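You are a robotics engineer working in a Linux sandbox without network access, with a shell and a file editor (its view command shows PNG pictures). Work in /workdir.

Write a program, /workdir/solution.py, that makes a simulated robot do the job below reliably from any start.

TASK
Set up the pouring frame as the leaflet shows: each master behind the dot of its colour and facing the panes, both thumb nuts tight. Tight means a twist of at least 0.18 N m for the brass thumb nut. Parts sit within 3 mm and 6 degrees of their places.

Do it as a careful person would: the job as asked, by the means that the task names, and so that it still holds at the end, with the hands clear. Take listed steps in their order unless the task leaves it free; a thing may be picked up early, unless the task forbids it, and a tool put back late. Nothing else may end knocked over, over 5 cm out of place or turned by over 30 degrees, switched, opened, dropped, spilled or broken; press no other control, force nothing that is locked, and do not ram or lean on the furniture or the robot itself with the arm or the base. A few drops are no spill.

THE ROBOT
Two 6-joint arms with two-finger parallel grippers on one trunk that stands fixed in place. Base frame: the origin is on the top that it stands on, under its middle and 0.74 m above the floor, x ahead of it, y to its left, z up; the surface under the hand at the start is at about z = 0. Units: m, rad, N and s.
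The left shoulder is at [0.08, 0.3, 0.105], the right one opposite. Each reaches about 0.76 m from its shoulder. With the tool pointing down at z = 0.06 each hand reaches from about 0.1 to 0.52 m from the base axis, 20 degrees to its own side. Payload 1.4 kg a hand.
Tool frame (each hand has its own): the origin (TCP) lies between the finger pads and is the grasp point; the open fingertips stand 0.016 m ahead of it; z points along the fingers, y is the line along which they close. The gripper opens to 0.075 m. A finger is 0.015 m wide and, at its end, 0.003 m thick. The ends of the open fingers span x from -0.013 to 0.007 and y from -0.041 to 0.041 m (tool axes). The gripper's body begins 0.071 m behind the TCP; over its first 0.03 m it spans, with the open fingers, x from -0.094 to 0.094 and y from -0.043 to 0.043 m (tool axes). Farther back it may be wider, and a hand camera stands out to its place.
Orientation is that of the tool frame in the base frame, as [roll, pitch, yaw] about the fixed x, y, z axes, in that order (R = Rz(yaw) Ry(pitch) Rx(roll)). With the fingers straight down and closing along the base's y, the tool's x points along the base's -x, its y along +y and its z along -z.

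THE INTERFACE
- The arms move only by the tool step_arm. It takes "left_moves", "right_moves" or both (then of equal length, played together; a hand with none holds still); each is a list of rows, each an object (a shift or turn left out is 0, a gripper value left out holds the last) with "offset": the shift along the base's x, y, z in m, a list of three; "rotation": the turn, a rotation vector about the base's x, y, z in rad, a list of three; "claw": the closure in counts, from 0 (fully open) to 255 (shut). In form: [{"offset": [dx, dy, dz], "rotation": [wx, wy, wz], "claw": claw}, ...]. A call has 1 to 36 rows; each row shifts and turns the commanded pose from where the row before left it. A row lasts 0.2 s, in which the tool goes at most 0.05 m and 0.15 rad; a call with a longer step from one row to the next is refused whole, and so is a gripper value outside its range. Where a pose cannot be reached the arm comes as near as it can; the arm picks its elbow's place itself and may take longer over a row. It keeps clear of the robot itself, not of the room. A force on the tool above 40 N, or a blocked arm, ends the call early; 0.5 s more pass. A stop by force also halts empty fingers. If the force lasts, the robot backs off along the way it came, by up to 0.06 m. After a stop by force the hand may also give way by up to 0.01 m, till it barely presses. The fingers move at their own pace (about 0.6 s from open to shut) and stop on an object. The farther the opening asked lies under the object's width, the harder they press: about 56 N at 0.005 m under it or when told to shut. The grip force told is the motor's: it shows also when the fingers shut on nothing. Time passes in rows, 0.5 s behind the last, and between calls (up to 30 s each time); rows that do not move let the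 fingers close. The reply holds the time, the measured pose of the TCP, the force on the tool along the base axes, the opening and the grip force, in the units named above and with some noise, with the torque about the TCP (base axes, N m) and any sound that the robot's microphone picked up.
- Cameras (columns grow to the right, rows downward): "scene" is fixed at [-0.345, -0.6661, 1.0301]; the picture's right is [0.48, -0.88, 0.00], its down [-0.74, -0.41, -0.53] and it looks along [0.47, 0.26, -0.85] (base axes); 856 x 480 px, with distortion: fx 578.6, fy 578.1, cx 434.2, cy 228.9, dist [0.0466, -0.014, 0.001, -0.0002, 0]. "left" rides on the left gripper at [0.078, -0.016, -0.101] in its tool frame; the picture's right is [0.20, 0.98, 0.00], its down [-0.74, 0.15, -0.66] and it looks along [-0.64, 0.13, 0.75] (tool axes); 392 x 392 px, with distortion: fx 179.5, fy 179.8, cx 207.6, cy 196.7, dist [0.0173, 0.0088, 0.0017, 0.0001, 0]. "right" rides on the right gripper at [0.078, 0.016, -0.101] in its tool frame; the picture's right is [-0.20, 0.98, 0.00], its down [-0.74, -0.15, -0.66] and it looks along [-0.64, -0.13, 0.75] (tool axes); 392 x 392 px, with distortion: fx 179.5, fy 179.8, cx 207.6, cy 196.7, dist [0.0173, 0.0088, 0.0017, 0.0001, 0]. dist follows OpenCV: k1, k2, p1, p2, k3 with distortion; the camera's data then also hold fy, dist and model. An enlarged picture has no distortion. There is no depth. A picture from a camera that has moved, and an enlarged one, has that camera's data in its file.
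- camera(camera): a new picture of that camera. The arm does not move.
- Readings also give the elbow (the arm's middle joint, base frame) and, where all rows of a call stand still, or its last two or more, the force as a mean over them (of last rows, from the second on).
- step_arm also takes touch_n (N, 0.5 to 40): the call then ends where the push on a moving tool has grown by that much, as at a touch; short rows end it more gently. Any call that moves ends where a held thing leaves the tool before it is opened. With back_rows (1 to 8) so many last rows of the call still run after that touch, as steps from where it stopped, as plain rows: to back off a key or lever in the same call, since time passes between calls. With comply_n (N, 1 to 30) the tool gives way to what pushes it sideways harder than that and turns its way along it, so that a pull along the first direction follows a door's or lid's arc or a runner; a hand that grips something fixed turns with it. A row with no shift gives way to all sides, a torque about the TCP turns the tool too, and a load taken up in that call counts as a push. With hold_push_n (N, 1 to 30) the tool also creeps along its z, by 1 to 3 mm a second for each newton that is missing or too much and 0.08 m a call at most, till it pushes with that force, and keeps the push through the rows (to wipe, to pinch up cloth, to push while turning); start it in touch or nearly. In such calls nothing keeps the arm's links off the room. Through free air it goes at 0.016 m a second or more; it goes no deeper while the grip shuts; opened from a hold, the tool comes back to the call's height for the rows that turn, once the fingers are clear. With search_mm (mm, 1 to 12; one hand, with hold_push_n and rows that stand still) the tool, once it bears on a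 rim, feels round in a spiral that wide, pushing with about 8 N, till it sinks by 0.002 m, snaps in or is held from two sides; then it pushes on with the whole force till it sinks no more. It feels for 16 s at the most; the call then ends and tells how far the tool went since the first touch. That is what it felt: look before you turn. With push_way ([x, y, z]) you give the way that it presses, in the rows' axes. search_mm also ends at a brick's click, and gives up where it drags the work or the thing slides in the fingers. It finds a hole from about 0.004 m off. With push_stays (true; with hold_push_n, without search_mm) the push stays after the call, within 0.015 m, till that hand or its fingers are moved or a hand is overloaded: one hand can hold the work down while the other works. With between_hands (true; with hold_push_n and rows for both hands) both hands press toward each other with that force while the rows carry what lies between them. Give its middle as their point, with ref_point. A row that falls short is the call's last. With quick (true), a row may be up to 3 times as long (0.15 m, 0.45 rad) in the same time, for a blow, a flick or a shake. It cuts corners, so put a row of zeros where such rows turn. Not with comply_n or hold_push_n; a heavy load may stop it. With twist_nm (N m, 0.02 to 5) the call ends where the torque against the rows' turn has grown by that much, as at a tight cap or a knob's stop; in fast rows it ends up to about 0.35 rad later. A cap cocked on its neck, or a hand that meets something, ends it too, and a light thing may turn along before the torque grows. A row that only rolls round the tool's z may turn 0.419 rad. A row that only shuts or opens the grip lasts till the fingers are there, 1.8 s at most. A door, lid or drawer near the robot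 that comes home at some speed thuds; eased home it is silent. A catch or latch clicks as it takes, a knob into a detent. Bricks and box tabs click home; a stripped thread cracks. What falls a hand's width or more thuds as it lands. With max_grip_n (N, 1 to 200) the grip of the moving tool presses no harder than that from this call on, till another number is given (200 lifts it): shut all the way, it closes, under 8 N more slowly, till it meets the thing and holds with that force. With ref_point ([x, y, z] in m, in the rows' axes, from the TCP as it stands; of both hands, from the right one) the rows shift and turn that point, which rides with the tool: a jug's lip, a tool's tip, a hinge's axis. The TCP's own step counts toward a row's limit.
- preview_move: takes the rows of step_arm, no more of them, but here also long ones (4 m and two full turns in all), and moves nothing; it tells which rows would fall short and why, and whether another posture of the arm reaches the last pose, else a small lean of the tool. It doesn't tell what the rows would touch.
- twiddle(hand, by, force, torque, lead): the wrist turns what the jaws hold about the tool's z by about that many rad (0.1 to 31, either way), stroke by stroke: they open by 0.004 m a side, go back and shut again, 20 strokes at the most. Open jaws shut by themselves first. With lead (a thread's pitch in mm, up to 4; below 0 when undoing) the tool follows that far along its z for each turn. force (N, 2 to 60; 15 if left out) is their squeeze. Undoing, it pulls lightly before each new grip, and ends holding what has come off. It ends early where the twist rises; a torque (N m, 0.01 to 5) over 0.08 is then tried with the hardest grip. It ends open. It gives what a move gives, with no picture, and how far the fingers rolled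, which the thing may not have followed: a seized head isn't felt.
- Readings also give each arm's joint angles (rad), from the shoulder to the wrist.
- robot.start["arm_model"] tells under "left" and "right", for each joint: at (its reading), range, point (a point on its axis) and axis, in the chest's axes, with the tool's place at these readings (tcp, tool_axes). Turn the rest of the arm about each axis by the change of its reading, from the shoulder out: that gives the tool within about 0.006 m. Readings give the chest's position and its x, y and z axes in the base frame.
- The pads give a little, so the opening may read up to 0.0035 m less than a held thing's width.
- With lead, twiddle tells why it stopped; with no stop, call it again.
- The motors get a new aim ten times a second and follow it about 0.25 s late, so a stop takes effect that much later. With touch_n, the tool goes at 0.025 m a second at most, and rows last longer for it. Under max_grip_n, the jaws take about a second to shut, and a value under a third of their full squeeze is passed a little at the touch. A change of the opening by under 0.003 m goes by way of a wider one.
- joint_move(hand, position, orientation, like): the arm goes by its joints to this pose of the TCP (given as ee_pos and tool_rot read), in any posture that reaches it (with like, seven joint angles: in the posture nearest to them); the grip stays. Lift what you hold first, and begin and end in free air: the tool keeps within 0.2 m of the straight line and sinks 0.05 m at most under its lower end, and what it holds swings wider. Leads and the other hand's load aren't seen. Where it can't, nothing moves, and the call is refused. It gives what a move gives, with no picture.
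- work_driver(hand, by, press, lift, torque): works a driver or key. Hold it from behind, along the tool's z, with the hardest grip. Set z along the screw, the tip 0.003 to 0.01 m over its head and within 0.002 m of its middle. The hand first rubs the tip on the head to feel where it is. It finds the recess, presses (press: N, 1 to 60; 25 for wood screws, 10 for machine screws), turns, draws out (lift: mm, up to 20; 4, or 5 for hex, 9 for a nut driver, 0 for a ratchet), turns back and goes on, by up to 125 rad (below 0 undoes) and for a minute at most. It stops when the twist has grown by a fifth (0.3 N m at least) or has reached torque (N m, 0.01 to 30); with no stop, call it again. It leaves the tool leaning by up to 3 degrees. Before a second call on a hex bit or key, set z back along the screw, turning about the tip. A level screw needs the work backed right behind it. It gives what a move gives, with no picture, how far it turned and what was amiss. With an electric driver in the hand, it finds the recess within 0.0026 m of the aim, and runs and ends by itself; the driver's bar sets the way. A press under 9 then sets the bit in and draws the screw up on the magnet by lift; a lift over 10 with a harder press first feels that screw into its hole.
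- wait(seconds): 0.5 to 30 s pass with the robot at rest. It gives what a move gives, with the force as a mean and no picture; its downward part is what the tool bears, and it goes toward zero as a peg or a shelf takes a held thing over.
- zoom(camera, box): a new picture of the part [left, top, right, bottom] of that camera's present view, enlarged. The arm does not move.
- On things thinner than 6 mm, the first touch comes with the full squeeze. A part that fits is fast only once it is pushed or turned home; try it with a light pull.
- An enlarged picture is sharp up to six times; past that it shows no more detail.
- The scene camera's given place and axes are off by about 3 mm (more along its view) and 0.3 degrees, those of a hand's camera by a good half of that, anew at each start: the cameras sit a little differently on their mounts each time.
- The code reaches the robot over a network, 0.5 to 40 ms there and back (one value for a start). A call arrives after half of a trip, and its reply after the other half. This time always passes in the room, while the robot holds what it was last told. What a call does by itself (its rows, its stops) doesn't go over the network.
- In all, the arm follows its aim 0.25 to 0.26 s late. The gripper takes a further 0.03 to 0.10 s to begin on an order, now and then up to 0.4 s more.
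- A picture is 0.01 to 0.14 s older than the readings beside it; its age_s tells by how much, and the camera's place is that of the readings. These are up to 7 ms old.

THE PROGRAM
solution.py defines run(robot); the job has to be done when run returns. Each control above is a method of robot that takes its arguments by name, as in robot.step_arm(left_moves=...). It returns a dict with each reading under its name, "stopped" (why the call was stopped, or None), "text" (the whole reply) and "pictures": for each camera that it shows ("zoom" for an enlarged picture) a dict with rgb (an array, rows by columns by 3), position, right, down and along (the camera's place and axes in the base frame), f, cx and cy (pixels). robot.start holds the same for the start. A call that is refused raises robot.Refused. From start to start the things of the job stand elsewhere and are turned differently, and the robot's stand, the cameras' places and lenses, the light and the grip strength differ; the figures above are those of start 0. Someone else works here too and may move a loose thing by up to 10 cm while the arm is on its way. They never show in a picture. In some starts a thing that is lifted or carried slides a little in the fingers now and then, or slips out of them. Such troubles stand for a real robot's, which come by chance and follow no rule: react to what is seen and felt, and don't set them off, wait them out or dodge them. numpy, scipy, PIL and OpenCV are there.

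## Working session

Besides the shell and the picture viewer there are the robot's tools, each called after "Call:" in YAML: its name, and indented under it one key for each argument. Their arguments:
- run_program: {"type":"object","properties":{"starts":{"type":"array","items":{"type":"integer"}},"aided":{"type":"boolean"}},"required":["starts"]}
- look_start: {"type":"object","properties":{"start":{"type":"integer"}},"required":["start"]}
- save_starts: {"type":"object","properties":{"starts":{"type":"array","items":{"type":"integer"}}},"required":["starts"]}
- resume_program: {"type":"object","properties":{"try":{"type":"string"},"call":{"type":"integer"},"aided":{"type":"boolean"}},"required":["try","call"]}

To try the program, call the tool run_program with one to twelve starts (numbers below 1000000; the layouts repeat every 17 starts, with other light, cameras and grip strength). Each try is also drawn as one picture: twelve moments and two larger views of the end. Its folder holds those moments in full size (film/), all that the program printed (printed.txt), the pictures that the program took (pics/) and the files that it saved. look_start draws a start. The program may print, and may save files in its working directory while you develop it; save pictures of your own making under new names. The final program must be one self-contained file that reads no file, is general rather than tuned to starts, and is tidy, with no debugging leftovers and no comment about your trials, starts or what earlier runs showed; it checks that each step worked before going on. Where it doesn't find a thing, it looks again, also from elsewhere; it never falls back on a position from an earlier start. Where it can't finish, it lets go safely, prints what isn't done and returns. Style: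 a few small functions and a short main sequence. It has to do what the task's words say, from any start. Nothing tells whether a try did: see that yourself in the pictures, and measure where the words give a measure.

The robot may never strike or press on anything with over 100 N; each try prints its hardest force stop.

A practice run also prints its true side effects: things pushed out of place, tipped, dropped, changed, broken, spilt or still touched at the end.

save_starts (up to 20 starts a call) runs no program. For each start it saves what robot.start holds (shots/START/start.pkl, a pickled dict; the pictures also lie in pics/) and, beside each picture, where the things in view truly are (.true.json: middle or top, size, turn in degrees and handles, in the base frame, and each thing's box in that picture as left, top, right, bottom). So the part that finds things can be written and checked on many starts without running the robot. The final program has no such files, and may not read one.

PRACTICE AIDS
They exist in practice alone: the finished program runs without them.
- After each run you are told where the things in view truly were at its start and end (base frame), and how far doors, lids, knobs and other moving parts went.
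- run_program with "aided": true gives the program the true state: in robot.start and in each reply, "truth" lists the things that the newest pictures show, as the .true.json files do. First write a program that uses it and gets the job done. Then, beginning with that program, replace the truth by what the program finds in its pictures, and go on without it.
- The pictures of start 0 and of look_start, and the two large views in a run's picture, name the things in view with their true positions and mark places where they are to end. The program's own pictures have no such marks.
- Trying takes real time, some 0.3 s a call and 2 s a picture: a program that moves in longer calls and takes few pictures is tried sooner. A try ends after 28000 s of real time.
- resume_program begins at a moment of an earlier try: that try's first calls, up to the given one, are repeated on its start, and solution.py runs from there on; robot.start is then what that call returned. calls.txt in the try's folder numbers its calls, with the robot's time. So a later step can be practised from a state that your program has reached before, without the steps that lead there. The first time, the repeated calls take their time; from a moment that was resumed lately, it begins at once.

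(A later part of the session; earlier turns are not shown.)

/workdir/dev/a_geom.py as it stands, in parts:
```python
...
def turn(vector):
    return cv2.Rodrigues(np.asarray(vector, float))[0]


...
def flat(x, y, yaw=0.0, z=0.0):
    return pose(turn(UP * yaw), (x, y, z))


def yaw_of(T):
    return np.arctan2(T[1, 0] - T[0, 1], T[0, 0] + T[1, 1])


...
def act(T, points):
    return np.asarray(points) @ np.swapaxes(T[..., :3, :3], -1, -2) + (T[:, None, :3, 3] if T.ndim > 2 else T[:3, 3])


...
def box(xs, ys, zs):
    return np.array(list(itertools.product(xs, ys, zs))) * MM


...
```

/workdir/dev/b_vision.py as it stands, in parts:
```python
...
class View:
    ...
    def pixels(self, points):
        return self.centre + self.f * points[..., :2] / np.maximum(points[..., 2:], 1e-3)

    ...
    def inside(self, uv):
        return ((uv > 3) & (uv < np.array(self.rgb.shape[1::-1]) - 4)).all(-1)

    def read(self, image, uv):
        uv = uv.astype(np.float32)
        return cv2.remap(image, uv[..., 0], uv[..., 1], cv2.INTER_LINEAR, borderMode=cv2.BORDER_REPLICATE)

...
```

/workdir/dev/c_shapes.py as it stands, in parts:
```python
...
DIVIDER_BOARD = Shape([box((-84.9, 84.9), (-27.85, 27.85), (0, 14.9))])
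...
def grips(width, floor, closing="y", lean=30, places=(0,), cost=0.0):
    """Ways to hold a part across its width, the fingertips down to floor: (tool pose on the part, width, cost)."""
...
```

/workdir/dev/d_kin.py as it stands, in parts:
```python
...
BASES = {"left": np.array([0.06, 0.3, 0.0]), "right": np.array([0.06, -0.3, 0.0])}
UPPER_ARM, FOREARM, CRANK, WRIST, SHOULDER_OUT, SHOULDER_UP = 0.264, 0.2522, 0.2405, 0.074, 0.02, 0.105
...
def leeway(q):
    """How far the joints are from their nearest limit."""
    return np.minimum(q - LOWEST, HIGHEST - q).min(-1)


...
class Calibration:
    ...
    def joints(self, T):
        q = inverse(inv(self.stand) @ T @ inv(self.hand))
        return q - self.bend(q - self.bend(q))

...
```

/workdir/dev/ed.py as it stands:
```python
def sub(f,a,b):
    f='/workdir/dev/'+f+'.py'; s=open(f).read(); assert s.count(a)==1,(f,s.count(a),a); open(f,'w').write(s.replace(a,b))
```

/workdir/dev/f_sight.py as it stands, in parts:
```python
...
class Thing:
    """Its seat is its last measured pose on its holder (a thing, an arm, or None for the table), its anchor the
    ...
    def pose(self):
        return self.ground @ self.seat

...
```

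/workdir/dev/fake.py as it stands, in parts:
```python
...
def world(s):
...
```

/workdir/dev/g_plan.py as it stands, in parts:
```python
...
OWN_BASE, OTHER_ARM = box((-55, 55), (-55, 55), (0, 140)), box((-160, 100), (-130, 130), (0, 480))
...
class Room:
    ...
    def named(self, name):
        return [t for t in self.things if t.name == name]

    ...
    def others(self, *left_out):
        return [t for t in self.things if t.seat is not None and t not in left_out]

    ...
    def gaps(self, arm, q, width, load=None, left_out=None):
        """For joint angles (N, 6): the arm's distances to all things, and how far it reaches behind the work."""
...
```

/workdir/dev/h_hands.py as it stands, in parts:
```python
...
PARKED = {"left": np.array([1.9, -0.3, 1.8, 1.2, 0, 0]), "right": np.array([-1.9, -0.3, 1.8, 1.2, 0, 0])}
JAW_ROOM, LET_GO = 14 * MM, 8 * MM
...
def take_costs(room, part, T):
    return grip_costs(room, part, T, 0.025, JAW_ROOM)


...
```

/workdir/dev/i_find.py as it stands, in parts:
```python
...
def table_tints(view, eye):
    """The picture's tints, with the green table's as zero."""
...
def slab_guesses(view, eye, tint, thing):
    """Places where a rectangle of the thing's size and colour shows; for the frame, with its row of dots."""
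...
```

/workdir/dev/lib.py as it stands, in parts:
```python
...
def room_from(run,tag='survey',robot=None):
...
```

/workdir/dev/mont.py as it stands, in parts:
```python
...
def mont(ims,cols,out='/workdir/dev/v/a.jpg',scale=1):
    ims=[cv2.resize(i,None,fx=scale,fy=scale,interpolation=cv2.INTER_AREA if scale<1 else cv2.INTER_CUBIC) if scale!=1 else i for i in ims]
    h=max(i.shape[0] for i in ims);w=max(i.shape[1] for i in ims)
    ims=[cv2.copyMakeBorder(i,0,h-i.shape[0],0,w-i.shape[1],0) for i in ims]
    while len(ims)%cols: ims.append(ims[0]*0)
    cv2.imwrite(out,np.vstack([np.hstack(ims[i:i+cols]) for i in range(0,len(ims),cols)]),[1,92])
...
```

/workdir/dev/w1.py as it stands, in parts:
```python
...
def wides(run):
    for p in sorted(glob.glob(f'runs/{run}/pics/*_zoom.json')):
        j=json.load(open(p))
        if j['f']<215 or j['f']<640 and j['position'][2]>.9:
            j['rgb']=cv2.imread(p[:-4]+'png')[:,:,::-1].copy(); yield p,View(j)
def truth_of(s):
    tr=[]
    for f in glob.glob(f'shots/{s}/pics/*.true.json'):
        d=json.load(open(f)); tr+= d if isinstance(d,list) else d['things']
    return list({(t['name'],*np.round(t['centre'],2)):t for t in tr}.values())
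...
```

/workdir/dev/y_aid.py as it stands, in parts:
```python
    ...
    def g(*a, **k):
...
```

```bash
cd /workdir && cat dev/i_find.py dev/y_aid.py dev/z_util.py dev/fake.py dev/lib.py dev/w1.py dev/mm.py
```

```text
# ---------------------------------------------------------------- finding things

CELL = 3 * MM
GROUND = np.mgrid[-0.03:0.64:CELL, -0.88:0.58:CELL, 0:1].transpose(1, 2, 3, 0)[:, :, 0]
MIDDLE = np.array([0.24, 0.0, 0.0])
SURVEY = [np.array([x, y, 0]) for y in (-0.02, -0.3, -0.58, 0.3) for x in (0.42, 0.17)]
TABLE_TINT, WOOD, BLUE, GREY = (0, 0, -0.2), (0.32, -0.16, 0.15), (-0.46, 0.62, -0.7), (0.14, 0.15, -0.25)
SLAB_TINTS = {"frame": GREY, "plate": BLUE, "master board": WOOD, "divider board": WOOD, "pane board": WOOD}
DOT_TINTS = {"silver": (0.16, 0.11, 0.5), "gold": (0.33, -0.6, 0.15), "copper": (0.63, -0.32, 0), "teal": (-0.65, 0.07, 0)}
MASTER_TINTS = {"silver": (0.17, 0.03, 0), "gold": (0.36, -0.93, 0), "copper": (0.74, -0.57, 0), "teal": (-0.6, 0.03, 0)}
SURE, LIKELY = 0.8, 0.5


def tints(rgb):
    """Red and blue against green, and lightness, as logarithms."""
    red, green, blue = np.moveaxis(np.log(rgb.astype(np.float32) + 8), -1, 0)
    return np.stack([red - green, blue - green, (red + green + blue) / 3], -1)


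def table_tints(view, eye):
    """The picture's tints, with the green table's as zero."""
    tint = tints(view.rgb)
    uv = view.pixels(act(inv(eye), GROUND))
    seen = view.read(tint, uv)[view.inside(uv)]
    green = seen[(seen[:, 0] < -0.03) & (seen[:, 0] + seen[:, 1] < -0.17) & (seen[:, 2] > 4.2)]
    return tint - (np.median(green, 0) if len(green) > 500 else np.float32([-0.13, -0.13, 5]))


def from_above(view, eye, tint, colours, z):
    """A map of where the colours show at that height."""
    uv = view.pixels(act(inv(eye), GROUND + UP * z))
    alike = np.max([np.exp(-0.5 * (((tint - colour) / (0.12, 0.12, 0.6)) ** 2).sum(-1)) for colour in colours], 0)
    return view.read(np.minimum(2 * alike, 1).astype(np.float32), uv) * view.inside(uv)


def slab_guesses(view, eye, tint, thing):
    """Places where a rectangle of the thing's size and colour shows; for the frame, with its row of dots."""
    half = thing.shape.solids[0].points.max(0)
    slab = from_above(view, eye, tint, [SLAB_TINTS[thing.name]], half[2])
    dots = from_above(view, eye, tint, [DOT_TINTS[name] for name in ("gold", "copper", "teal")], half[2])
    table = from_above(view, eye, tint, [TABLE_TINT], 0)
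    patch, yaws, scores = np.mgrid[-48:49, -48:49].transpose(1, 2, 0) * CELL, np.arange(-90, 90, 4) * DEG, []
    for yaw in yaws:
        local = np.abs(patch @ turn(UP * yaw)[:2, :2])
        beyond = (local - half[:2]).max(-1)
        inner, rim = beyond < 0, (beyond > 3 * MM) & (beyond < 15 * MM)
        scores.append(cv2.filter2D(slab, -1, inner / inner.sum() - rim / rim.sum(), borderType=cv2.BORDER_CONSTANT))
        scores[-1] *= cv2.filter2D(table, -1, rim / rim.sum()) > 0.55
        if thing.name == "frame":
            spots = np.hypot(local[..., 0] + DOTS * MM, np.abs(local[..., 1] - 50 * MM) - 25 * MM) < 5 * MM
            scores[-1] *= np.minimum(cv2.filter2D(dots, -1, 8 * spots / spots.sum()), 1.5)
    best = np.max(scores, 0)
    peaks = np.argwhere((best == cv2.dilate(best, np.ones((21, 21)))) & (best > 0.25))
    return [flat(*GROUND[i, j, :2], yaws[np.argmax([s[i, j] for s in scores])])
            for i, j in sorted(peaks, key=lambda ij: -best[tuple(ij)])[:3]]


def brass_guesses(view, eye, tint):
    """Places where a small brass thing shows."""
    brass = (tint[..., 1] < -0.4) & (tint[..., 0] > 0.05) & (tint[..., 0] < -0.9 * tint[..., 1])
    _, _, stats, centres = cv2.connectedComponentsWithStats(cv2.dilate(brass.astype(np.uint8), np.ones((3, 3))))
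    rays = view.rays(centres[1:]) @ eye[:3, :3].T
    table = from_above(view, eye, tint, [TABLE_TINT], 0)
    depths = (10 * MM - eye[2, 3]) / np.minimum(rays[:, 2], -0.01)
    sizes = np.sqrt(stats[1:, 4]) * depths / view.f
    return [flat(*p[:2]) for p, size in zip(eye[:3, 3] + rays * depths[:, None], sizes)
            if 8 * MM < size < 50 * MM and table[norm(GROUND - p, axis=2) < 40 * MM].sum() > 150]


def share_in_view(view, shape, C):
    """The share of a shape that is in the picture and not behind anything."""
    points = act(C, shape.skin)
    seen = view.inside(view.pixels(points))
    for other, D, grow in view.screens:
        for block in other.blocks:
            seen &= ~block.hides(act(inv(D), points), inv(D)[:3, 3], grow)
    return seen.mean()


def recognise(room, camera, guess, things):
    """Enlarges a guessed place, tries each thing there, and keeps the best match where it betters what is known."""
    view = camera.view(act(guess, things[-1].shape.points), 20 * MM)
    if view is None:
        return
    doubt = spread((0.5, 0.5, 4), (8, 8, 1)) + seen_from(camera.pose, guess, camera.doubt) / 2
    tries = []
    for thing in things:
        slab = thing.name in SLAB_TINTS
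        for start in [guess, guess @ flat(0, 0, np.pi)][:1 + (thing.name in ("frame", "master board"))]:
            turns = [UP * a * DEG for a in ((-5, -2.5, 0, 2.5, 5) if slab else (0,))]
            T, _, met = match(camera, thing.shape, start, doubt, 15 * MM, room.screens(thing, start), turns, [view])
            tries.append((met * min(1, 1.25 * share_in_view(view, thing.shape, inv(camera.eye) @ T)), thing.name, level(T)))
    met, name, T = max(tries, key=lambda t: t[0])
    rivals = room.named(name)
    rivals = [t for t in rivals if t.holder is None]
    same = [t for t in rivals if t.seat is not None and norm(t.pose[:2, 3] - T[:2, 3]) < 15 * MM]
    if not rivals:
        return
    thing = min(same or rivals, key=lambda t: t.met)
    if name in ("divider board", "pane board") and thing.seat is not None and T[:3, 0] @ thing.pose[:3, 0] < 0:
        T = T @ flat(0, 0, np.pi)
    clashes = [t for t in room.others(thing) if name in BOARDS and t.name in BOARDS and norm((t.pose - T)[:2, 3]) < 0.055]
    if met > max(thing.met, LIKELY, *(t.met for t in clashes)):
        for other in clashes:
            other.forget()
        thing.put(T)
        thing.met = met


def scan(room, camera, wanted):
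    """Searches one wide picture for the wanted things that are not yet sure."""
    view, eye = camera.view(), camera.eye
    tint = table_tints(view, eye)
    for thing in [t for t in wanted if t.name in SLAB_TINTS and t.met < SURE]:
        for guess in [g for g in slab_guesses(view, eye, tint, thing) if not room.covered(g, 0.9)]:
            recognise(room, camera, guess, [thing])
    for guess in brass_guesses(view, eye, tint):
        if any(t.met < SURE and t.name in ("former", "nut") for t in wanted) and not room.covered(guess, SURE):
            recognise(room, camera, guess, [room.named("former")[0], room.named("nut")[0]])


def lookouts(room, arm, point):
    """Joint angles, well clear of everything, at which the hand camera looks down on the point; the best first."""
    bearing = np.arctan2(*(point - BASES[arm.name])[1::-1])
    q = np.random.default_rng(0).uniform([bearing - 1, -0.9, 1, 0.6, -0.9, -1.8], [bearing + 1, 0.8, 2.2, 1.35, 0.9, 1.8], (8000, 6))
    T = arm.truth.tool(q)
    eye = T @ arm.mount
    seen, ray = act(inv(eye), point[None])[:, 0], point - eye[:, :3, 3]
    far = norm(ray, axis=1)
    cost = 4 * (1 - seen @ unit((0, -0.3, 1)) / far) + 3 * (1 + ray[:, 2] / far) + 20 * (far - 0.36) ** 2
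    order = [k for k in cost.argsort() if T[k, 2, 3] > 0.17 and leeway(q[k]) > 0.15][:200]
    gaps, behind = room.gaps(arm, q[order], FULLY_OPEN)
    return q[order][(gaps.min(1) > 0.03) & (behind < -0.02)]


def find(room, wanted, near=None):
    """Looks for things from one place after another, the nearest first, till all are sure."""
    spots = SURVEY if near is None else sorted(SURVEY + [near * (1, 1, 0)], key=lambda p: norm(p - near))
    for rank, spot in itertools.product((0, 25), spots):
        if all(t.met >= (LIKELY if rank else SURE) for t in wanted):
            break
        arm = room.nearest_arm(spot)
        for q in lookouts(room, arm, spot)[rank:rank + 1]:
            travel(room, arm, q)
            scan(room, arm, wanted)
        if rank:
            scan(room, room.scene, wanted)


def look_again(room):
    """Finds anew the things on the table that are in doubt; forgets the parts that are not found."""
    for thing in [t for t in room.things if t.holder is None and t.met < LIKELY]:
        find(room, [thing], None if thing.seat is None else thing.pose[:3, 3])
        if thing.met < LIKELY and isinstance(thing, Part):
            thing.forget()


def calibrate(room, arm):
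    """Sights the frame in several postures, as unlike as can be."""
    frame, taken = room.frame, [lookouts(room, arm, room.frame.anchor[:3, 3])[0]]
    while len(arm.truth.sightings) < 6 and len(taken) < 12:
        travel(room, arm, taken[-1])
        if not arm.truth.sightings:
            anchor, frame.met = frame.anchor, 0.0
            scan(room, arm, [frame])
            if frame.met:
                arm.truth.learn(arm.q, anchor @ inv(frame.pose) @ arm.pose, spread(4, 25))
            frame.put(anchor)
        is_sighted(room, arm, frame)
        choices = lookouts(room, arm, frame.anchor[:3, 3])[:80]
        taken.append(choices[norm((choices[:, None] - taken) * (2, 2, 2, 2, 1.5, 0.7), axis=2).min(1).argmax()])
    frame.met = 1.0


def recentre(room):
    """Corrects the frame's place so that, measured from it, the arms stand where they are known to."""
    left, right = (arm.truth.stand[:3, 3] for arm in room.arms)
    change = shift(BASES["left"][0]) @ inv(flat(*(left + right)[:2] / 2, np.arctan2(*(left - right)[:2] * (-1, 1))))
    room.frame.put(change @ room.frame.anchor)
    for arm in room.arms:
        arm.truth.sightings = [(q, change @ T, weight) for q, T, weight in arm.truth.sightings]
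        arm.truth.refit()


def colours_on(room, thing, patches, colours):
    """Which of the four colours each of four patches of points on the thing has."""
    arm = room.nearest_arm(thing.pose[:3, 3])
    for q in lookouts(room, arm, thing.pose[:3, 3])[:60:10]:
        travel(room, arm, q)
        if is_sighted(room, arm, thing):
            view = arm.view(act(thing.pose, thing.shape.points), 30 * MM)
            uv = view.pixels(act(inv(arm.eye) @ thing.pose, patches))
            seen = np.median(view.read(table_tints(view, arm.eye), uv), 1)
            unlike = norm((seen[:, None] - list(colours.values())) * (1, 0.6, 0.1), axis=2)
            order = linear_sum_assignment(unlike)[1]
            if unlike[range(4), order].max() < 0.3:
                return [list(colours)[k] for k in order]
    raise Trouble("the colours on the %s are not clear" % thing.name)


def survey(room):
    """Finds all things, and the colours of the frame's dots and of the masters."""
    scan(room, room.scene, [room.frame])
    find(room, [room.frame])
    if room.frame.seat is None:
        raise Trouble("the frame is not found")
    for arm in room.arms[::-1]:
        calibrate(room, arm)
    recentre(room)
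    room.dots = colours_on(room, room.frame, np.array([ring(3, DECK, DOTS, y) for y in CELLS]), DOT_TINTS)
    find(room, [t for t in room.things if t.name in SLAB_TINTS or t.name in ("former", "nut")])
    for board in BOARDS:
        if room.named(board)[0].seat is None:
            raise Trouble("the %s is not found" % board)
    room.back = max(act(t.pose, t.shape.points)[:, 0].max() for t in room.others() if t.name in SLAB_TINTS) + 0.02
    for name, slots, z in (("divider", DIVIDER_SLOTS, 4), ("pane", PANE_SLOTS, 5)):
        for part, x in zip(room.named(name), slots):
            part.put(shift(x * MM, 0, z * MM), room.named(name + " board")[0])
    board, seats = room.named("master board")[0], [shift(24.2 * MM, y * MM, 5 * MM) for y in MASTER_HOLES]
    hoops = np.array([act(seat, slab(disc(10.4, 28.7), 0.7)) for seat in seats])
    for name, seat in zip(colours_on(room, board, hoops, MASTER_TINTS), seats):
        room.named(name)[0].put(seat, board)

import json
NAMES={'sprue former':'former','band master':'gold','signet master':'silver','stone master':'copper','heart master':'teal','aluminium divider':'divider','clear pane':'pane','top plate':'plate','thumb nut':'nut'}
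NAME = lambda shape: [k for k, v in list(globals().items()) + list(MASTERS.items()) if v is shape][0]
DUMP = open('matches.pkl', 'wb')
_match, NPIC, LAST, ROOM = match, [0], {}, []
def match(camera, shape, guess, doubt, reach=0.0, screens=(), turns=(np.zeros(3),), views=None):
    views = views or [camera.view(act(guess, shape.points), reach + 4 * MM)]
    T, info, met = _match(camera, shape, guess, doubt, reach, screens, turns, views)
    name = NAME(shape)
    NPIC[0] += 1
    log('   #%d' % NPIC[0], camera.name, name, 'met %.2f' % met, dm(offset(guess, T)), 'sd', dm(np.sqrt(np.diag(inv(info + inv(doubt)))))[3:])
    if views[0]: pickle.dump((name, cv2.imencode('.png', views[0].rgb)[1], views[0].f, views[0].centre, camera.eye, guess, doubt, reach, turns, [(NAME(a), b) for a, b, _ in views[0].screens], T, met), DUMP); DUMP.flush()
    if views[0]: cv2.imwrite('m%03d.jpg' % NPIC[0], overlay(views[0], shape, inv(camera.eye) @ T))
    return T, info, met
def traced(f, show=lambda *a: '', before=None):
    def g(*a, **k):
        if before: log(before(*a))
        try: r = f(*a, **k)
        except Trouble as e:
            if not hasattr(e, 'logged'): e.logged = 1; log('!! TROUBLE', e, 'in', f.__name__, 't', LAST.get('time_s'))
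            raise
        s = show(r, *a)
        if s: log(' ', f.__name__, s)
        return r
    return g
Arm.settle = traced(Arm.settle, lambda r, a, T, *_: '%s t=%.0f miss %s' % (r, a.reply['time_s'], dm(np.r_[offset(T, a.pose)[:3], (a.pose - T)[:3, 3]])))
Arm.set_jaws = traced(Arm.set_jaws, lambda r, a, w: '%.1f -> %.1f f=%.0f' % (w * 1e3, a.width * 1e3, a.reply[a.name + '_gripper_force']))
_follow = Arm.follow
def follow(self, path, pace=0.04, trust=1.0, **o):
    r = _follow(self, path, pace, trust, **o)
    if trust == 0 and self.load: log('    push', 'lag', (self.read - self.aim)[:3, 3] * 1e3, 'on frame', dm(offset(ROOM[0].frame.pose, self.load.pose))[3:])
    if 'twist_nm' in o: log('    twist', o, r, self.reply[self.name + '_torque'])
    return r
Arm.follow = follow
def truth_line(room, part):
    tr = LAST.get('truth') or []
    for t in tr:
        if 'pouring frame' == t['name']: LAST['frame'] = truth_pose(t)
    tr = [t for t in tr if any(k in t['name'] and n == part.name for k, n in NAMES.items())]
    if not tr or 'frame' not in LAST: return ''
    top = act(part.pose, part.shape.points)[:, 2]
    mine = act(inv(room.frame.pose) @ part.pose, part.shape.middle)
    t = min(tr, key=lambda t: norm(act(inv(LAST['frame']), t['centre']) - mine))
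    return '%s true-believed %s tilt %d span %.0f/%.1f at %s' % (part.name, (act(inv(LAST['frame']), t['centre']) - mine) * 1e3, t['tilt'], np.ptp(t['foot_top_z']) * 1e3, np.ptp(top) * 1e3, (mine * 1e3).round())
locate_load = traced(locate_load, lambda r, room, arm: truth_line(room, arm.load))
confirm = traced(confirm, lambda r, room, arm, part: truth_line(room, part) or 'ok')
pick = traced(pick, before=lambda room, arm, part, grip: '== %s %s %s lean %.0f w %.0f at %s t %s' % (part.name, part.pose[:3, 3], arm.name, np.degrees(np.arccos(-grip[0][2, 2])), grip[1] * 1e3, (act(grip[0], PINCH[:3, 3]) * 1e3).round(), LAST.get('time_s')))
put_in = traced(put_in, before=lambda room, arm, place: '  put_in %s %s' % (place.holder and place.holder.name, place.seat[:3, 3] * 1e3))
stroke = traced(stroke, lambda r, arm, nut, tools, *a: '%s n=%d lean %.0f ended %s t %s' % (arm.name, len(tools), np.degrees(np.arccos(-tools[0][2, 2])), r and round(np.degrees(r)), LAST.get('time_s')))
height_error = traced(height_error, lambda r, room, arm, part: '%.1f %s' % (r * 1e3, truth_line(room, part)))
find_mount = traced(find_mount, lambda r, *a: '%.2f' % r)
fit_one, tighten, empty_hands, move = traced(fit_one), traced(tighten, before=lambda *a: '== tighten'), traced(empty_hands), traced(move)
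def save(room, tag):
    st = dict(things=[(t.name, t.met, None if t.holder is None else (t.holder.name), t.seat, t.anchor) for t in room.things], back=room.back, dots=room.dots,
              arms=[(a.truth.sightings, a.truth.x, a.mount, a.aim) for a in room.arms])
    pickle.dump(st, open(f'state_{tag}.pkl', 'wb'))
def found(room):
    for t in room.things:
        if not t.holder: log('  found', t.name, '%.2f' % t.met, None if t.seat is None else t.pose[:3, 3] * 1e3)
    return 't %s' % LAST.get('time_s')
survey = traced(survey, lambda r, room: (save(room, 'survey'), log('DOTS', room.dots), found(room))[2])
look_again = traced(look_again, lambda r, room: found(room))
class Watch:
    def __init__(s, r): s.r, s.start, s.Refused = r, r.start, r.Refused
    def __getattr__(s, n):
        def f(**k):
            r = getattr(s.r, n)(**k)
            LAST.update({k: r[k] for k in ('time_s', 'truth') if r.get(k)})
            if r.get('stopped'): log('  STOP', r['stopped'])
            odd = {k: v for k, v in r.items() if n == 'step_arm' and not k.startswith(('left_', 'right_', 'chest')) and k not in ('text', 'pictures', 'truth', 'time_s', 'stopped')}
            if odd: log('  NOTE', str(odd)[:250])
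            return r
        return f
_run, _Room = run, Room.__init__
def _init(self, robot): _Room(self, robot); ROOM.append(self)
Room.__init__ = _init
def run(robot):
    _run(Watch(robot)); save(ROOM[0], 'end'); log('END', LAST.get('time_s'))


import pickle, time, os
np.set_printoptions(precision=2, suppress=True, linewidth=200)
LOG = open('log.txt', 'w')
def log(*a): print(*a, file=LOG, flush=True)
def dm(x): return np.r_[x[:3] / DEG, x[3:] / MM]
def overlay(view, shape, C, scale=1):
    im = cv2.resize(np.ascontiguousarray(view.rgb[:, :, ::-1]), None, fx=scale, fy=scale, interpolation=cv2.INTER_CUBIC)
    p, uv, n = view.samples(shape, C)
    if len(p):
        a, s = view.nearest_edges(uv, n, 3)
        for u, ok in zip(uv, (abs(a) < 1.2) & (s > 0.0075)):
            cv2.circle(im, tuple(((u + .5) * scale * 4 - 2).round().astype(int)), 3, (0, 255, 0) if ok else (0, 0, 255), -1, cv2.LINE_AA, 2)
    return im
def truth_pose(t, turn_=90):
    return flat(t['centre'][0], t['centre'][1], np.radians(t['yaw'] + turn_), t['foot_top_z'][0])
def jpath(a, b):
    return np.linspace(a, b, int(np.abs(a - b).max() / 0.05) + 2)[1:]
# offline check of planning only: perfect robot, no pictures.  args: starts (>=100: jittered variants of start%17... ) or run names
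exec(open('/workdir/dev/lib.py').read())
import json,time,glob,builtins
NAMES={'sprue former':'former','band master':'gold','signet master':'silver','stone master':'copper','heart master':'teal','aluminium divider':'divider','clear pane':'pane','top plate':'plate','thumb nut':'nut'}
class Fake:
    class Refused(Exception): pass
    def __init__(s,start): s.start=start; s.r={k:v for k,v in start.items() if k!='pictures'}; s.r['stopped']=None; s.rows=0; s.hold=.026
    def step_arm(s,**k):
        for h in BASES:
            for row in k.get(h+'_moves',[]):
                s.rows+=1
                assert norm(row.get('offset',0))<=.05 and norm(row.get('rotation',0))<=.15, row
                s.r[h+'_ee_pos']=np.array(s.r[h+'_ee_pos'])+row.get('offset',0)
                s.r[h+'_tool_rot']=(Rotation.from_rotvec(row.get('rotation',[0,0,0]))*Rotation.from_euler('xyz',s.r[h+'_tool_rot'])).as_euler('xyz')
                if 'claw' in row: s.r[h+'_gripper_width']=max(.075*(1-row['claw']/255),s.hold if row['claw']==255 else 0)
        return dict(s.r)
def sight(*a): return True
is_seen=locate=locate_load=look_again=confirm=sight
def lower(arm,goal,e): arm.glide(goal@inv(arm.load.seat)); return True
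def stroke(arm,nut,tools,*a): OUT.append('%s%dx%d'%(arm.name[0].upper(),np.degrees(np.arccos(-tools[0][2,2])),len(tools))); return .1
def height_error(*a): return 0
_so=stop_overs
def stop_overs(room,part):
    OUT.append('RELAY')
    if part.holder: return _so(room,part)
    r=part.shape.points.max()+.02
    spots=[p for p in GROUND[::8,::8].reshape(-1,3) if norm(p)>.06+r and all((np.abs(act(inv(t.pose),p))[:2]>t.shape.points.max(0)[:2]+r).any() for t in room.others())]
    return [Place(None,flat(*p[:2],0 if part.kind.round else yaw_of(room.frame.pose)),0.) for p in sorted(spots,key=lambda p:norm(p-MIDDLE))[:40]]
_route=Room.route; OUT=[]
def route(self,arm,goal):
    names=['table','p0','p1','p2','baseL','baseR']+[t.name for t in self.others(arm.load) for _ in t.shape.boxes]+['own']
    try: path,pace=_route(self,arm,goal)
    except Trouble:
        g=self.gaps(arm,np.array([arm.q,goal]),arm.width,arm.load)[0]; OUT.append('FAIL%s%s'%([names[k] for k in g.argmin(1)],g.min(1)*1e3)); raise
    g,b=self.gaps(arm,path,arm.width,arm.load); i,k=np.unravel_index(g.argmin(),g.shape)
    if g.min()<.004: OUT.append('[%s %.0f @%d/%d]'%(names[k],g.min()*1e3,i,len(path)))
    if b.max()>.03: OUT.append('[back %.0f]'%(b.max()*1e3))
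    return path,pace
Room.route=route
_pick=pick
def pick(room,arm,part,grip):
    arm.robot.hold=grip[1]; OUT.append('%s:%s%d'%(part.name[:2],arm.name[0].upper(),np.degrees(np.arccos(-grip[0][2,2])))+('!' if grip[2]>3.9 else '')); _pick(room,arm,part,grip); arm.robot.hold0=grip[1]
def world(s):
    rng=np.random.default_rng(s); jit=s>=17; s%=17
    robot=Fake(pickle.load(open(f'shots/{s}/start.pkl','rb'))); room=Room(robot); tr={}
    for c in ('scene','left','right'):
        for t in json.load(open(f'shots/{s}/pics/000_{c}.true.json'))['things']: tr[(t['name'],*t['centre'])]=t
    W=flat(*rng.normal(0,.012,2)*jit,rng.normal(0,.02)*jit)
    for t in tr.values():
        if 'pouring frame'==t['name']: room.frame.put(W@truth_pose(t))
        for k,n in NAMES.items():
            if k in t['name'] and not t['tilt']: [p for p in room.named(n) if p.seat is None][0].put(W@truth_pose(t,0 if n=='divider' else 90))
    for b,ps,x in (('master board',[room.named(n)[0] for n in MASTERS],-.0242),('divider board',room.named('divider'),0),('pane board',room.named('pane'),0)):
        ok=[p for p in ps if p.seat is not None]
        if len(ok)<len(ps): ps[2].put(ok[0].pose@inv(ok[1].pose)@ok[0].pose if len(ok)==2 and ok[0].pose[0,3]>ok[1].pose[0,3] else ok[1].pose@inv(ok[0].pose)@ok[1].pose)
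        B=room.named(b)[0]; B.put(flat(*np.mean([p.pose[:2,3] for p in ps],0),yaw_of(ps[0].pose))@shift(x))
        for p in ps: p.put(inv(B.pose)@p.pose,B)
    if room.named('plate')[0].seat is None: room.named('plate')[0].put(room.frame.pose@shift(.12))
    for p in room.things:
        while p.seat is None:
            q=np.array([rng.uniform(.1,.45),room.frame.pose[1,3]-rng.uniform(.2,.5),0])
            if norm(q-BASES['right'])>.14 and norm(q)>.11 and all((np.abs(act(inv(t.pose),q))[:2]>t.shape.points.max(0)[:2]+.035).any() for t in room.others()): p.put(flat(*q[:2]))
        p.met=1
    room.back=max(act(t.pose,t.shape.points)[:,0].max() for t in room.others() if t.name in SLAB_TINTS)+.02; room.dots=['silver','gold','copper','teal']
    for a in room.arms:
        if jit: a.truth.adopt(rng.normal(0,.7,len(a.truth.SIZES))*np.r_[np.ones(12),.1,.1,.3,np.ones(6)])
    return robot,room
if __name__=='__main__':
  for s in sys.argv[1:]:
    if '_' in s: room=room_from(s,robot=Fake); robot=room.scene.robot
    else: robot,room=world(int(s))
    for a in room.arms: a.follow(jpath(a.q,PARKED[a.name]))
    t0=time.time(); OUT.clear()
    def persist(room,step,*a): return step(room,*a)
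    for task,step,*args in leaflet(room):
        try: (persist if task.startswith('tight') else step)(room,*args)
        except Trouble as e:
            OUT.append('XXX(%s)'%e)
            for a in room.arms:
                if a.load: a.load.forget(); a.load=None
                a.follow(jpath(a.q,PARKED[a.name]))
            if 'nut' in task: break
    print(s,*[o for i,o in enumerate(OUT) if o!=OUT[i-1] or ':' in o],'%.0fs'%(time.time()-t0),flush=True)
import sys,os,pickle; sys.path.insert(0,'/workdir/dev')
from build import src,ALL
from mont import mont
os.chdir('/tmp'); exec(src(ALL+['z_util'])); os.chdir('/workdir')
def mkview(rgb,f,c,T): return View(dict(rgb=rgb,f=f,cx=c[0],cy=c[1],right=T[:3,0],down=T[:3,1],along=T[:3,2],position=T[:3,3]))
def stream(path):
    with open(path,'rb') as f:
        n=0
        while True:
            try: r=pickle.load(f)
            except EOFError: return
            n+=1
            name,png,ff,c,eye,guess,doubt,reach,turns,screens,T,met=r
            yield dict(n=n,name=name,png=png,f=ff,c=c,eye=eye,guess=guess,doubt=doubt,reach=reach,turns=turns,screens=screens,T=T,met=met)
def sview(r):
    v=mkview(cv2.imdecode(r['png'],1),r['f'],r['c'],r['eye']); v.screens=[((globals().get(a) or MASTERS[a]),b,MM) for a,b in r['screens']]; return v
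def room_from(run,tag='survey',robot=None):
    st=pickle.load(open(f'/workdir/runs/{run}/state_{tag}.pkl','rb'))
    start=pickle.load(open('/workdir/shots/%d/start.pkl'%(int(run.split('start')[1])%17),'rb'))
    robot=robot(start) if robot else type('R',(),dict(start=start))
    room=Room(robot); room.back,room.dots=st['back'],st['dots']
    for t,(n,met,h,seat,anchor) in zip(room.things,st['things']):
        t.met,t.seat,t.anchor=met,seat,anchor; t.holder=None if h is None else [x for x in room.things+room.arms if x.name==h][0]
    for a,(si,x,m,aim) in zip(room.arms,st['arms']): a.truth.sightings,a.mount=si,m; a.truth.adopt(x)
    return room
exec(open('/workdir/dev/lib.py').read())
import glob,json
def wides(run):
    for p in sorted(glob.glob(f'runs/{run}/pics/*_zoom.json')):
        j=json.load(open(p))
        if j['f']<215 or j['f']<640 and j['position'][2]>.9:
            j['rgb']=cv2.imread(p[:-4]+'png')[:,:,::-1].copy(); yield p,View(j)
def truth_of(s):
    tr=[]
    for f in glob.glob(f'shots/{s}/pics/*.true.json'):
        d=json.load(open(f)); tr+= d if isinstance(d,list) else d['things']
    return list({(t['name'],*np.round(t['centre'],2)):t for t in tr}.values())
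if __name__=='__main__':
    ims=[]
    for run,s in (('013_start10',10),):
        pan=[t for t in truth_of(s) if 'pane' in t['name']]; c=np.mean([t['centre'] for t in pan],0); print(c,len(pan))
        for p,v in wides(run):
            uv=v.pixels(act(inv(v.T),c[None]))
            if v.inside(uv)[0] and act(inv(v.T),c)[2]>0 and v.f<220: ims.append(v.rgb[:,:,::-1].copy()); print(p,uv)
    mont(ims[:8],4,scale=1)
import sys,cv2,glob
from mont import mont
ims=[]
for n in sys.argv[3:]:
    if '_' in n: d=glob.glob(f'/workdir/runs/{n}')[0]; continue
    im=cv2.imread(f'{d}/m{int(n):03d}.jpg'); im=cv2.resize(im,None,fx=392/im.shape[0],fy=392/im.shape[0]); c=(im.shape[1]-392)//2; im=im[:,c:c+392].copy(); cv2.putText(im,d.split('start')[1]+':'+n,(3,14),0,.5,(0,0,255),1); ims.append(im)
mont(ims,int(sys.argv[1]),scale=float(sys.argv[2]))
```

```bash
cd /workdir && cat dev/ed.py dev/build.py; grep -i "found\|board" runs/015_start10/log.txt | head -30; python3 - <<'E'
exec(open('/workdir/dev/lib.py').read())
for r in ['015_start10','015_start12','015_start2','015_start6','015_start9']:
    room=room_from(r)
    print(r,[(t.name,round(float(t.met),2),(t.pose[:2,3]*1e3).round(),round(np.degrees(yaw_of(t.pose)))) for t in room.things[:4]],room.back)
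E
```

```text
def sub(f,a,b):
    f='/workdir/dev/'+f+'.py'; s=open(f).read(); assert s.count(a)==1,(f,s.count(a),a); open(f,'w').write(s.replace(a,b))
import sys,glob
def src(files): return ''.join(open(f'/workdir/dev/{f}.py').read() for f in files)
ALL=[f.split('/')[-1][:-3] for f in sorted(glob.glob('/workdir/dev/[a-m]_*.py'))]
if __name__=='__main__':
    open('/workdir/solution.py','w').write(src(ALL+sys.argv[1:]))
   #26 right MASTER_BOARD met 0.45 [ 0.03 -0.04  3.44 14.14  2.14  1.22] sd [0.21 0.44 1.27]
   #27 right MASTER_BOARD met 0.46 [ -0.03  -0.     3.45 -14.26  -2.54   0.15] sd [0.21 0.42 1.06]
   #28 right MASTER_BOARD met 0.47 [ 0.02  0.11  3.47 15.16  1.11  1.39] sd [0.21 0.37 1.24]
   #29 right MASTER_BOARD met 0.50 [ -0.1   -0.13   3.47 -15.39  -0.65  -0.19] sd [0.21 0.33 1.09]
   #30 right MASTER_BOARD met 0.16 [ 0.16 -0.03  2.7   5.68 -6.13  0.27] sd [0.48 1.   1.66]
   #31 right MASTER_BOARD met 0.16 [ 0.21  0.1   2.54 -5.3   4.85 -1.08] sd [0.58 1.11 1.91]
   #32 right DIVIDER_BOARD met 0.77 [ 0.22 -0.02  1.46 -0.84  1.9  -1.93] sd [0.31 0.16 0.64]
   #33 right DIVIDER_BOARD met 0.80 [ 0.1   0.04  1.48 -0.18  1.04 -1.88] sd [0.25 0.17 0.69]
   #34 right DIVIDER_BOARD met 0.23 [-0.04 -0.1   5.03  6.41  3.13 -0.44] sd [1.75 0.56 2.38]
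   #35 right PANE_BOARD met 0.96 [ 0.16 -0.24 -0.5   0.96  1.21  2.66] sd [0.11 0.16 0.35]
   #36 right PANE_BOARD met 0.18 [ -0.07  -0.22   1.34 -12.86  -7.15  -0.62] sd [0.68 1.83 2.35]
   #37 right PANE_BOARD met 0.12 [ -0.11  -0.14   0.79 -13.25 -11.59  -1.18] sd [0.56 2.29 2.16]
   #53 right MASTER_BOARD met 0.79 [-0.11 -0.08 -1.15 -2.11 -1.7  -1.78] sd [0.15 0.13 0.54]
   #54 right MASTER_BOARD met 0.62 [ 0.08 -0.05 -1.16  2.16  1.7  -1.79] sd [0.15 0.14 0.59]
   #55 right DIVIDER_BOARD met 0.54 [-0.96 -0.06  0.73  4.06  0.7  -0.23] sd [0.17 0.18 0.98]
   #56 right DIVIDER_BOARD met 0.16 [-0.13  0.06  0.7  -0.21  2.18  2.65] sd [8.35 0.5  1.45]
   #59 right MASTER_BOARD met 0.45 [ -0.16  -0.54  -1.86  -0.57 -12.03  -2.81] sd [0.18 0.34 0.85]
   #60 right MASTER_BOARD met 0.31 [ 0.29  0.5  -2.55  1.6  11.63 -3.4 ] sd [0.25 0.37 0.9 ]
   #61 right MASTER_BOARD met 0.28 [ 0.12 -0.29 -2.64 -4.19  4.46  1.36] sd [0.29 0.22 1.18]
   #62 right MASTER_BOARD met 0.29 [-0.05  0.31 -2.19  3.55 -4.22  0.92] sd [0.33 0.22 1.29]
   #63 right DIVIDER_BOARD met 0.53 [  0.36  -0.25  -3.71  -6.11  -3.94 -10.17] sd [0.34 0.21 0.7 ]
   #64 right DIVIDER_BOARD met 0.66 [-0.02  0.1   5.12 -0.46  3.7  -0.94] sd [1.43 0.68 1.38]
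   #73 right MASTER_BOARD met 0.30 [ 0.19  0.03 -2.47 -6.19  4.44 -0.99] sd [0.13 1.03 1.07]
   #74 right MASTER_BOARD met 0.32 [ 0.14 -0.14 -2.43  6.4  -3.23 -2.52] sd [0.13 1.11 1.21]
   #75 right MASTER_BOARD met 0.10 [ -0.06   0.05   2.76 -11.58 -11.58  -0.61] sd [0.26 0.52 1.49]
   #76 right MASTER_BOARD met 0.10 [ 0.05 -0.06  3.15 10.93 10.42 -0.22] sd [0.26 0.48 1.5 ]
   #77 right MASTER_BOARD met 0.13 [ 0.01 -0.1  -4.38 -9.    4.41  0.57] sd [0.74 0.47 1.45]
   #78 right MASTER_BOARD met 0.13 [-0.08  0.07 -4.53  9.5  -4.69  0.36] sd [0.77 0.5  1.54]
   #79 right DIVIDER_BOARD met 0.34 [ 0.01 -0.11 -4.96  1.81  1.12 -1.36] sd [0.51 0.2  1.18]
   #80 right DIVIDER_BOARD met 0.50 [ 0.02 -0.04 -0.07  7.05  3.86  0.53] sd [0.39 0.22 1.51]
015_start10 [('frame', 1.0, array([351., 198.]), 2), ('master board', 0.79, array([159., -62.]), 21), ('divider board', 0.53, array([ 285., -393.]), 2), ('pane board', 0.96, array([403., -75.]), 6)] 0.5184106496558121
015_start12 [('frame', 1.0, array([361., 137.]), 1), ('master board', 0.91, array([ 296., -143.]), 1), ('divider board', 0.9, array([212., 208.]), -31), ('pane board', 0.97, array([ 428., -191.]), -11)] 0.5045273555243752
015_start2 [('frame', 1.0, array([340., 188.]), 0), ('master board', 0.91, array([291., -93.]), 0), ('divider board', 0.9, array([356., 395.]), 4), ('pane board', 0.94, array([423., -94.]), 18)] 0.5119059167485536
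015_start6 [('frame', 1.0, array([306.,  99.]), 5), ('master board', 0.89, array([ 312., -193.]), 4), ('divider board', 0.82, array([318., 300.]), 7), ('pane board', 0.99, array([ 452., -205.]), 7)] 0.5219099162803247
015_start9 [('frame', 1.0, array([361., -15.]), 3), ('master board', 0.8, array([ 226., -320.]), 13), ('divider board', 0.97, array([200., 101.]), -31), ('pane board', 0.98, array([ 420., -316.]), 10)] 0.5287170616001632
```

```bash
cd /workdir && cat > dev/w3.py <<'E'
exec(open('/workdir/dev/w1.py').read().split("if __name__")[0])
run=sys.argv[1]; s=int(run.split('start')[1])%17
tr=[t for t in truth_of(s) if 'divider' in t['name']]; c=np.mean([t['centre'] for t in tr],0); print(c,[t['yaw'] for t in tr])
ims=[]
for p,v in wides(run):
    P=act(inv(v.T),c[None]); uv=v.pixels(P)
    if v.inside(uv)[0] and P[0,2]>0 and v.f<220:
        th=Thing('divider board',DIVIDER_BOARD); tint=table_tints(v,v.T)
        print(p[-13:],uv,[(g[:2,3]*1e3).round() for g in slab_guesses(v,v.T,tint,th)]); ims.append(v.rgb[:,:,::-1].copy())
mont(ims[-8:],4,scale=1)
E
python3 dev/w3.py 015_start10; grep -n "DIVIDER_BOARD" runs/015_start10/log.txt | grep left
```

```text
[0.26 0.39 0.04] [-15.0, -15.0, -15.0]
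017_zoom.json [[236.65  17.76]] [array([258., 380.]), array([183., -61.]), array([405.,  14.])]
044_zoom.json [[217.18 310.66]] [array([186., -37.]), array([402.,  -7.]), array([324., 386.])]
072_zoom.json [[ 70.53 301.4 ]] [array([399., -70.]), array([ 402., -121.]), array([180., -43.])]
135_zoom.json [[238.59 273.17]] [array([279., 401.]), array([402., -31.])]
140_zoom.json [[241.55 213.7 ]] [array([300., 398.])]
389_zoom.json [[249.78 286.15]] []
395_zoom.json [[248.31 271.4 ]] [array([291., 347.])]
438_zoom.json [[271.07 217.18]] [array([240., 383.])]
95:   #93 left DIVIDER_BOARD met 0.41 [  0.36   0.03   0.58 -18.65   0.31  -1.11] sd [0.86 0.13 0.94]
98:   #96 left DIVIDER_BOARD met 0.44 [ 0.14  0.02  0.66 -0.02 -0.61  0.81] sd [8.38 1.12 1.27]
```

View /workdir/dev/v/a.jpg

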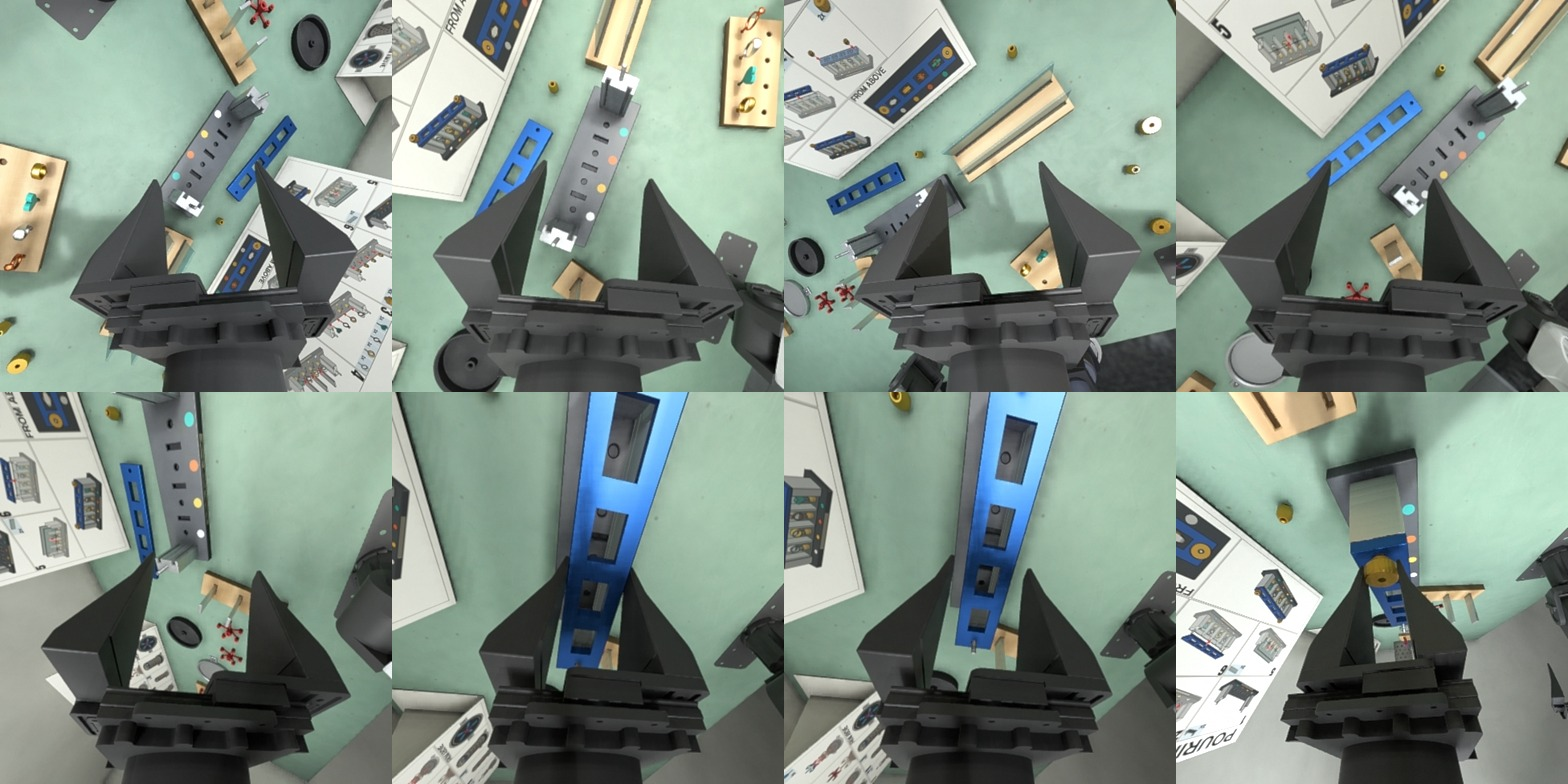

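```bash
cd /workdir && python3 - <<'E'
import sys; sys.path.insert(0,'dev')
from ed import sub
sub('g_plan','OWN_BASE, OTHER_ARM = box((-55, 55), (-55, 55), (0, 140)), box((-160, 100), (-130, 130), (0, 480))',
 'ARM_BASE, PARKED_ARM = box((-55, 55), (-55, 55), (0, 140)), box((-65, 250), (-65, 65), (0, 340))\nPARKED = {"left": np.array([1.9, -0.3, 1.8, 1.2, 0, 0]), "right": np.array([-1.9, -0.3, 1.8, 1.2, 0, 0])}')
sub('g_plan','''        boxes += [(a.truth.stand, OWN_BASE if a is arm else OTHER_ARM) for a in self.arms]
''','''        for other in self.arms:
            yaw, lift = PARKED[other.name][:2]
            shoulder = flat(0, 0, yaw) @ pose(turn([0, lift, 0]), (SHOULDER_OUT, 0, SHOULDER_UP))
            boxes += [(other.truth.stand, ARM_BASE)] + [(other.truth.stand @ shoulder, PARKED_ARM)] * (other is not arm)
''')
sub('h_hands','''PARKED = {"left": np.array([1.9, -0.3, 1.8, 1.2, 0, 0]), "right": np.array([-1.9, -0.3, 1.8, 1.2, 0, 0])}
''','')
sub('i_find','for y in (-0.02, -0.3, -0.58, 0.3) for x','for y in (-0.02, -0.3, -0.58, 0.24, 0.48) for x')
sub('fake',"'baseL','baseR']","'baseL','baseR','other']")
E
cat > dev/f2.py <<'E'
exec(open('/workdir/dev/fake.py').read().split("if __name__")[0])
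robot,room=world(int(sys.argv[1]))
for t in room.things: print(t.name,(t.pose[:3,3]*1e3).round(),end='; ')
print()
for part in room.named('former'):
    print((part.pose[:3,3]*1e3).round(),take_costs(room,part,part.pose).round(1))
part=min(room.named('former'),key=lambda p:norm(p.pose[:3,3]-BASES['right'])); arm=room.arms[1]
names=['table','p0','p1','p2','baseL','other','baseR']+[t.name for t in room.others(part) for _ in t.shape.boxes]+['own']
for tool,w,c in part.kind.grips[::2]:
    poses=part.pose@part.kind.turns@tool; q=arm.truth.joints(poses); g,b=room.gaps(arm,q,w+JAW_ROOM,left_out=part)
    print([(round(float(l),2),names[k],int(gg[k]*1e3)) for l,gg in zip(leeway(q),g) for k in [gg.argmin()] if l>-.1])
E
python3 dev/f2.py 0
```

```text
frame [ 260. -265.    0.]; master board [ 238. -569.    0.]; divider board [328. -62.   0.]; pane board [ 376. -584.    0.]; former [  51. -441.    0.]; former [ 106. -666.    0.]; former [ 422. -740.    0.]; former [  48. -511.    0.]; gold [ 257. -501.    5.]; silver [ 263. -589.    5.]; copper [ 267. -633.    5.]; teal [ 260. -545.    5.]; divider [273. -68.   4.]; divider [328. -62.   4.]; divider [382. -56.   4.]; pane [ 355. -584.    5.]; pane [ 397. -585.    5.]; plate [ 378. -325.    0.]; nut [ 216. -706.    0.]; nut [ 161. -724.    0.]; 
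[  51. -441.    0.] [[inf inf inf inf inf inf inf inf inf]
 [0.7 0.4 0.3 0.2 0.2 0.3 0.5 1.1 2.3]]
[ 106. -666.    0.] [[inf inf inf inf inf inf inf inf inf]
 [0.6 0.3 0.3 0.2 0.2 0.3 0.5 1.1 2.2]]
[ 422. -740.    0.] [[inf inf inf inf inf inf inf inf inf]
 [inf inf inf inf inf inf inf inf inf]]
[  48. -511.    0.] [[inf inf inf inf inf inf inf inf inf]
 [0.7 0.3 0.3 0.2 0.2 0.3 0.5 1.1 2.2]]
[(0.15, 'p2', 0), (0.43, 'p2', -10), (0.41, 'p2', -17), (0.35, 'p2', -19), (0.31, 'baseR', -35), (0.29, 'baseR', -60), (0.28, 'baseR', -59), (0.3, 'baseR', -45), (0.33, 'baseR', -22), (0.37, 'baseR', -2), (0.43, 'table', 9), (0.31, 'table', 9), (0.05, 'table', 9)]
[(-0.02, 'baseR', 5), (0.25, 'table', 9), (0.48, 'table', 9), (0.48, 'table', 9), (0.46, 'baseR', 4), (0.45, 'baseR', -12), (0.44, 'baseR', -35), (0.44, 'baseR', -43), (0.44, 'baseR', -42), (0.44, 'baseR', -42), (0.45, 'baseR', -21), (0.46, 'baseR', -5), (0.47, 'table', 9), (0.49, 'table', 9), (0.41, 'table', 9), (0.14, 'table', 9)]
[(0.22, 'p2', -8), (-0.08, 'baseR', -17), (0.04, 'baseR', -17), (0.33, 'baseR', 0), (0.47, 'table', 9), (0.5, 'table', 9), (0.53, 'table', 9), (0.55, 'baseR', 7), (0.57, 'baseR', -7), (0.59, 'baseR', -16), (0.59, 'baseR', -19), (0.59, 'own', -22), (0.59, 'baseR', -19), (0.58, 'baseR', -16), (0.56, 'baseR', -7), (0.54, 'p2', 8), (0.51, 'p2', 3), (0.48, 'p2', -1), (0.46, 'p2', -6)]
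[(0.37, 'p2', -45), (0.31, 'p2', -65), (-0.06, 'p2', -69), (0.1, 'baseR', -35), (0.28, 'baseR', -17), (0.3, 'baseR', -2), (0.35, 'table', 9), (0.42, 'table', 9), (0.5, 'table', 9), (0.49, 'table', 9), (0.47, 'table', 9), (0.46, 'table', 9), (0.45, 'own', 7), (0.45, 'own', 4), (0.45, 'own', 6), (0.46, 'table', 9), (0.48, 'table', 9), (0.5, 'table', 9), (0.51, 'table', 9), (0.51, 'p2', -2), (0.44, 'p2', -24)]
[(0.34, 'baseR', -6), (0.24, 'baseR', -25), (0.16, 'baseR', -48), (0.06, 'baseR', -57), (-0.07, 'baseR', -19), (0.03, 'baseR', -3), (0.14, 'table', 9), (0.25, 'table', 9), (0.37, 'table', 9), (0.38, 'table', 9), (0.34, 'former', 7), (0.31, 'former', 1), (0.3, 'former', 0), (0.29, 'former', 3), (0.3, 'former', 0), (0.32, 'former', 2), (0.36, 'former', 8), (0.4, 'table', 9), (0.45, 'table', 9), (0.49, 'table', 9), (0.45, 'table', 9)]
```

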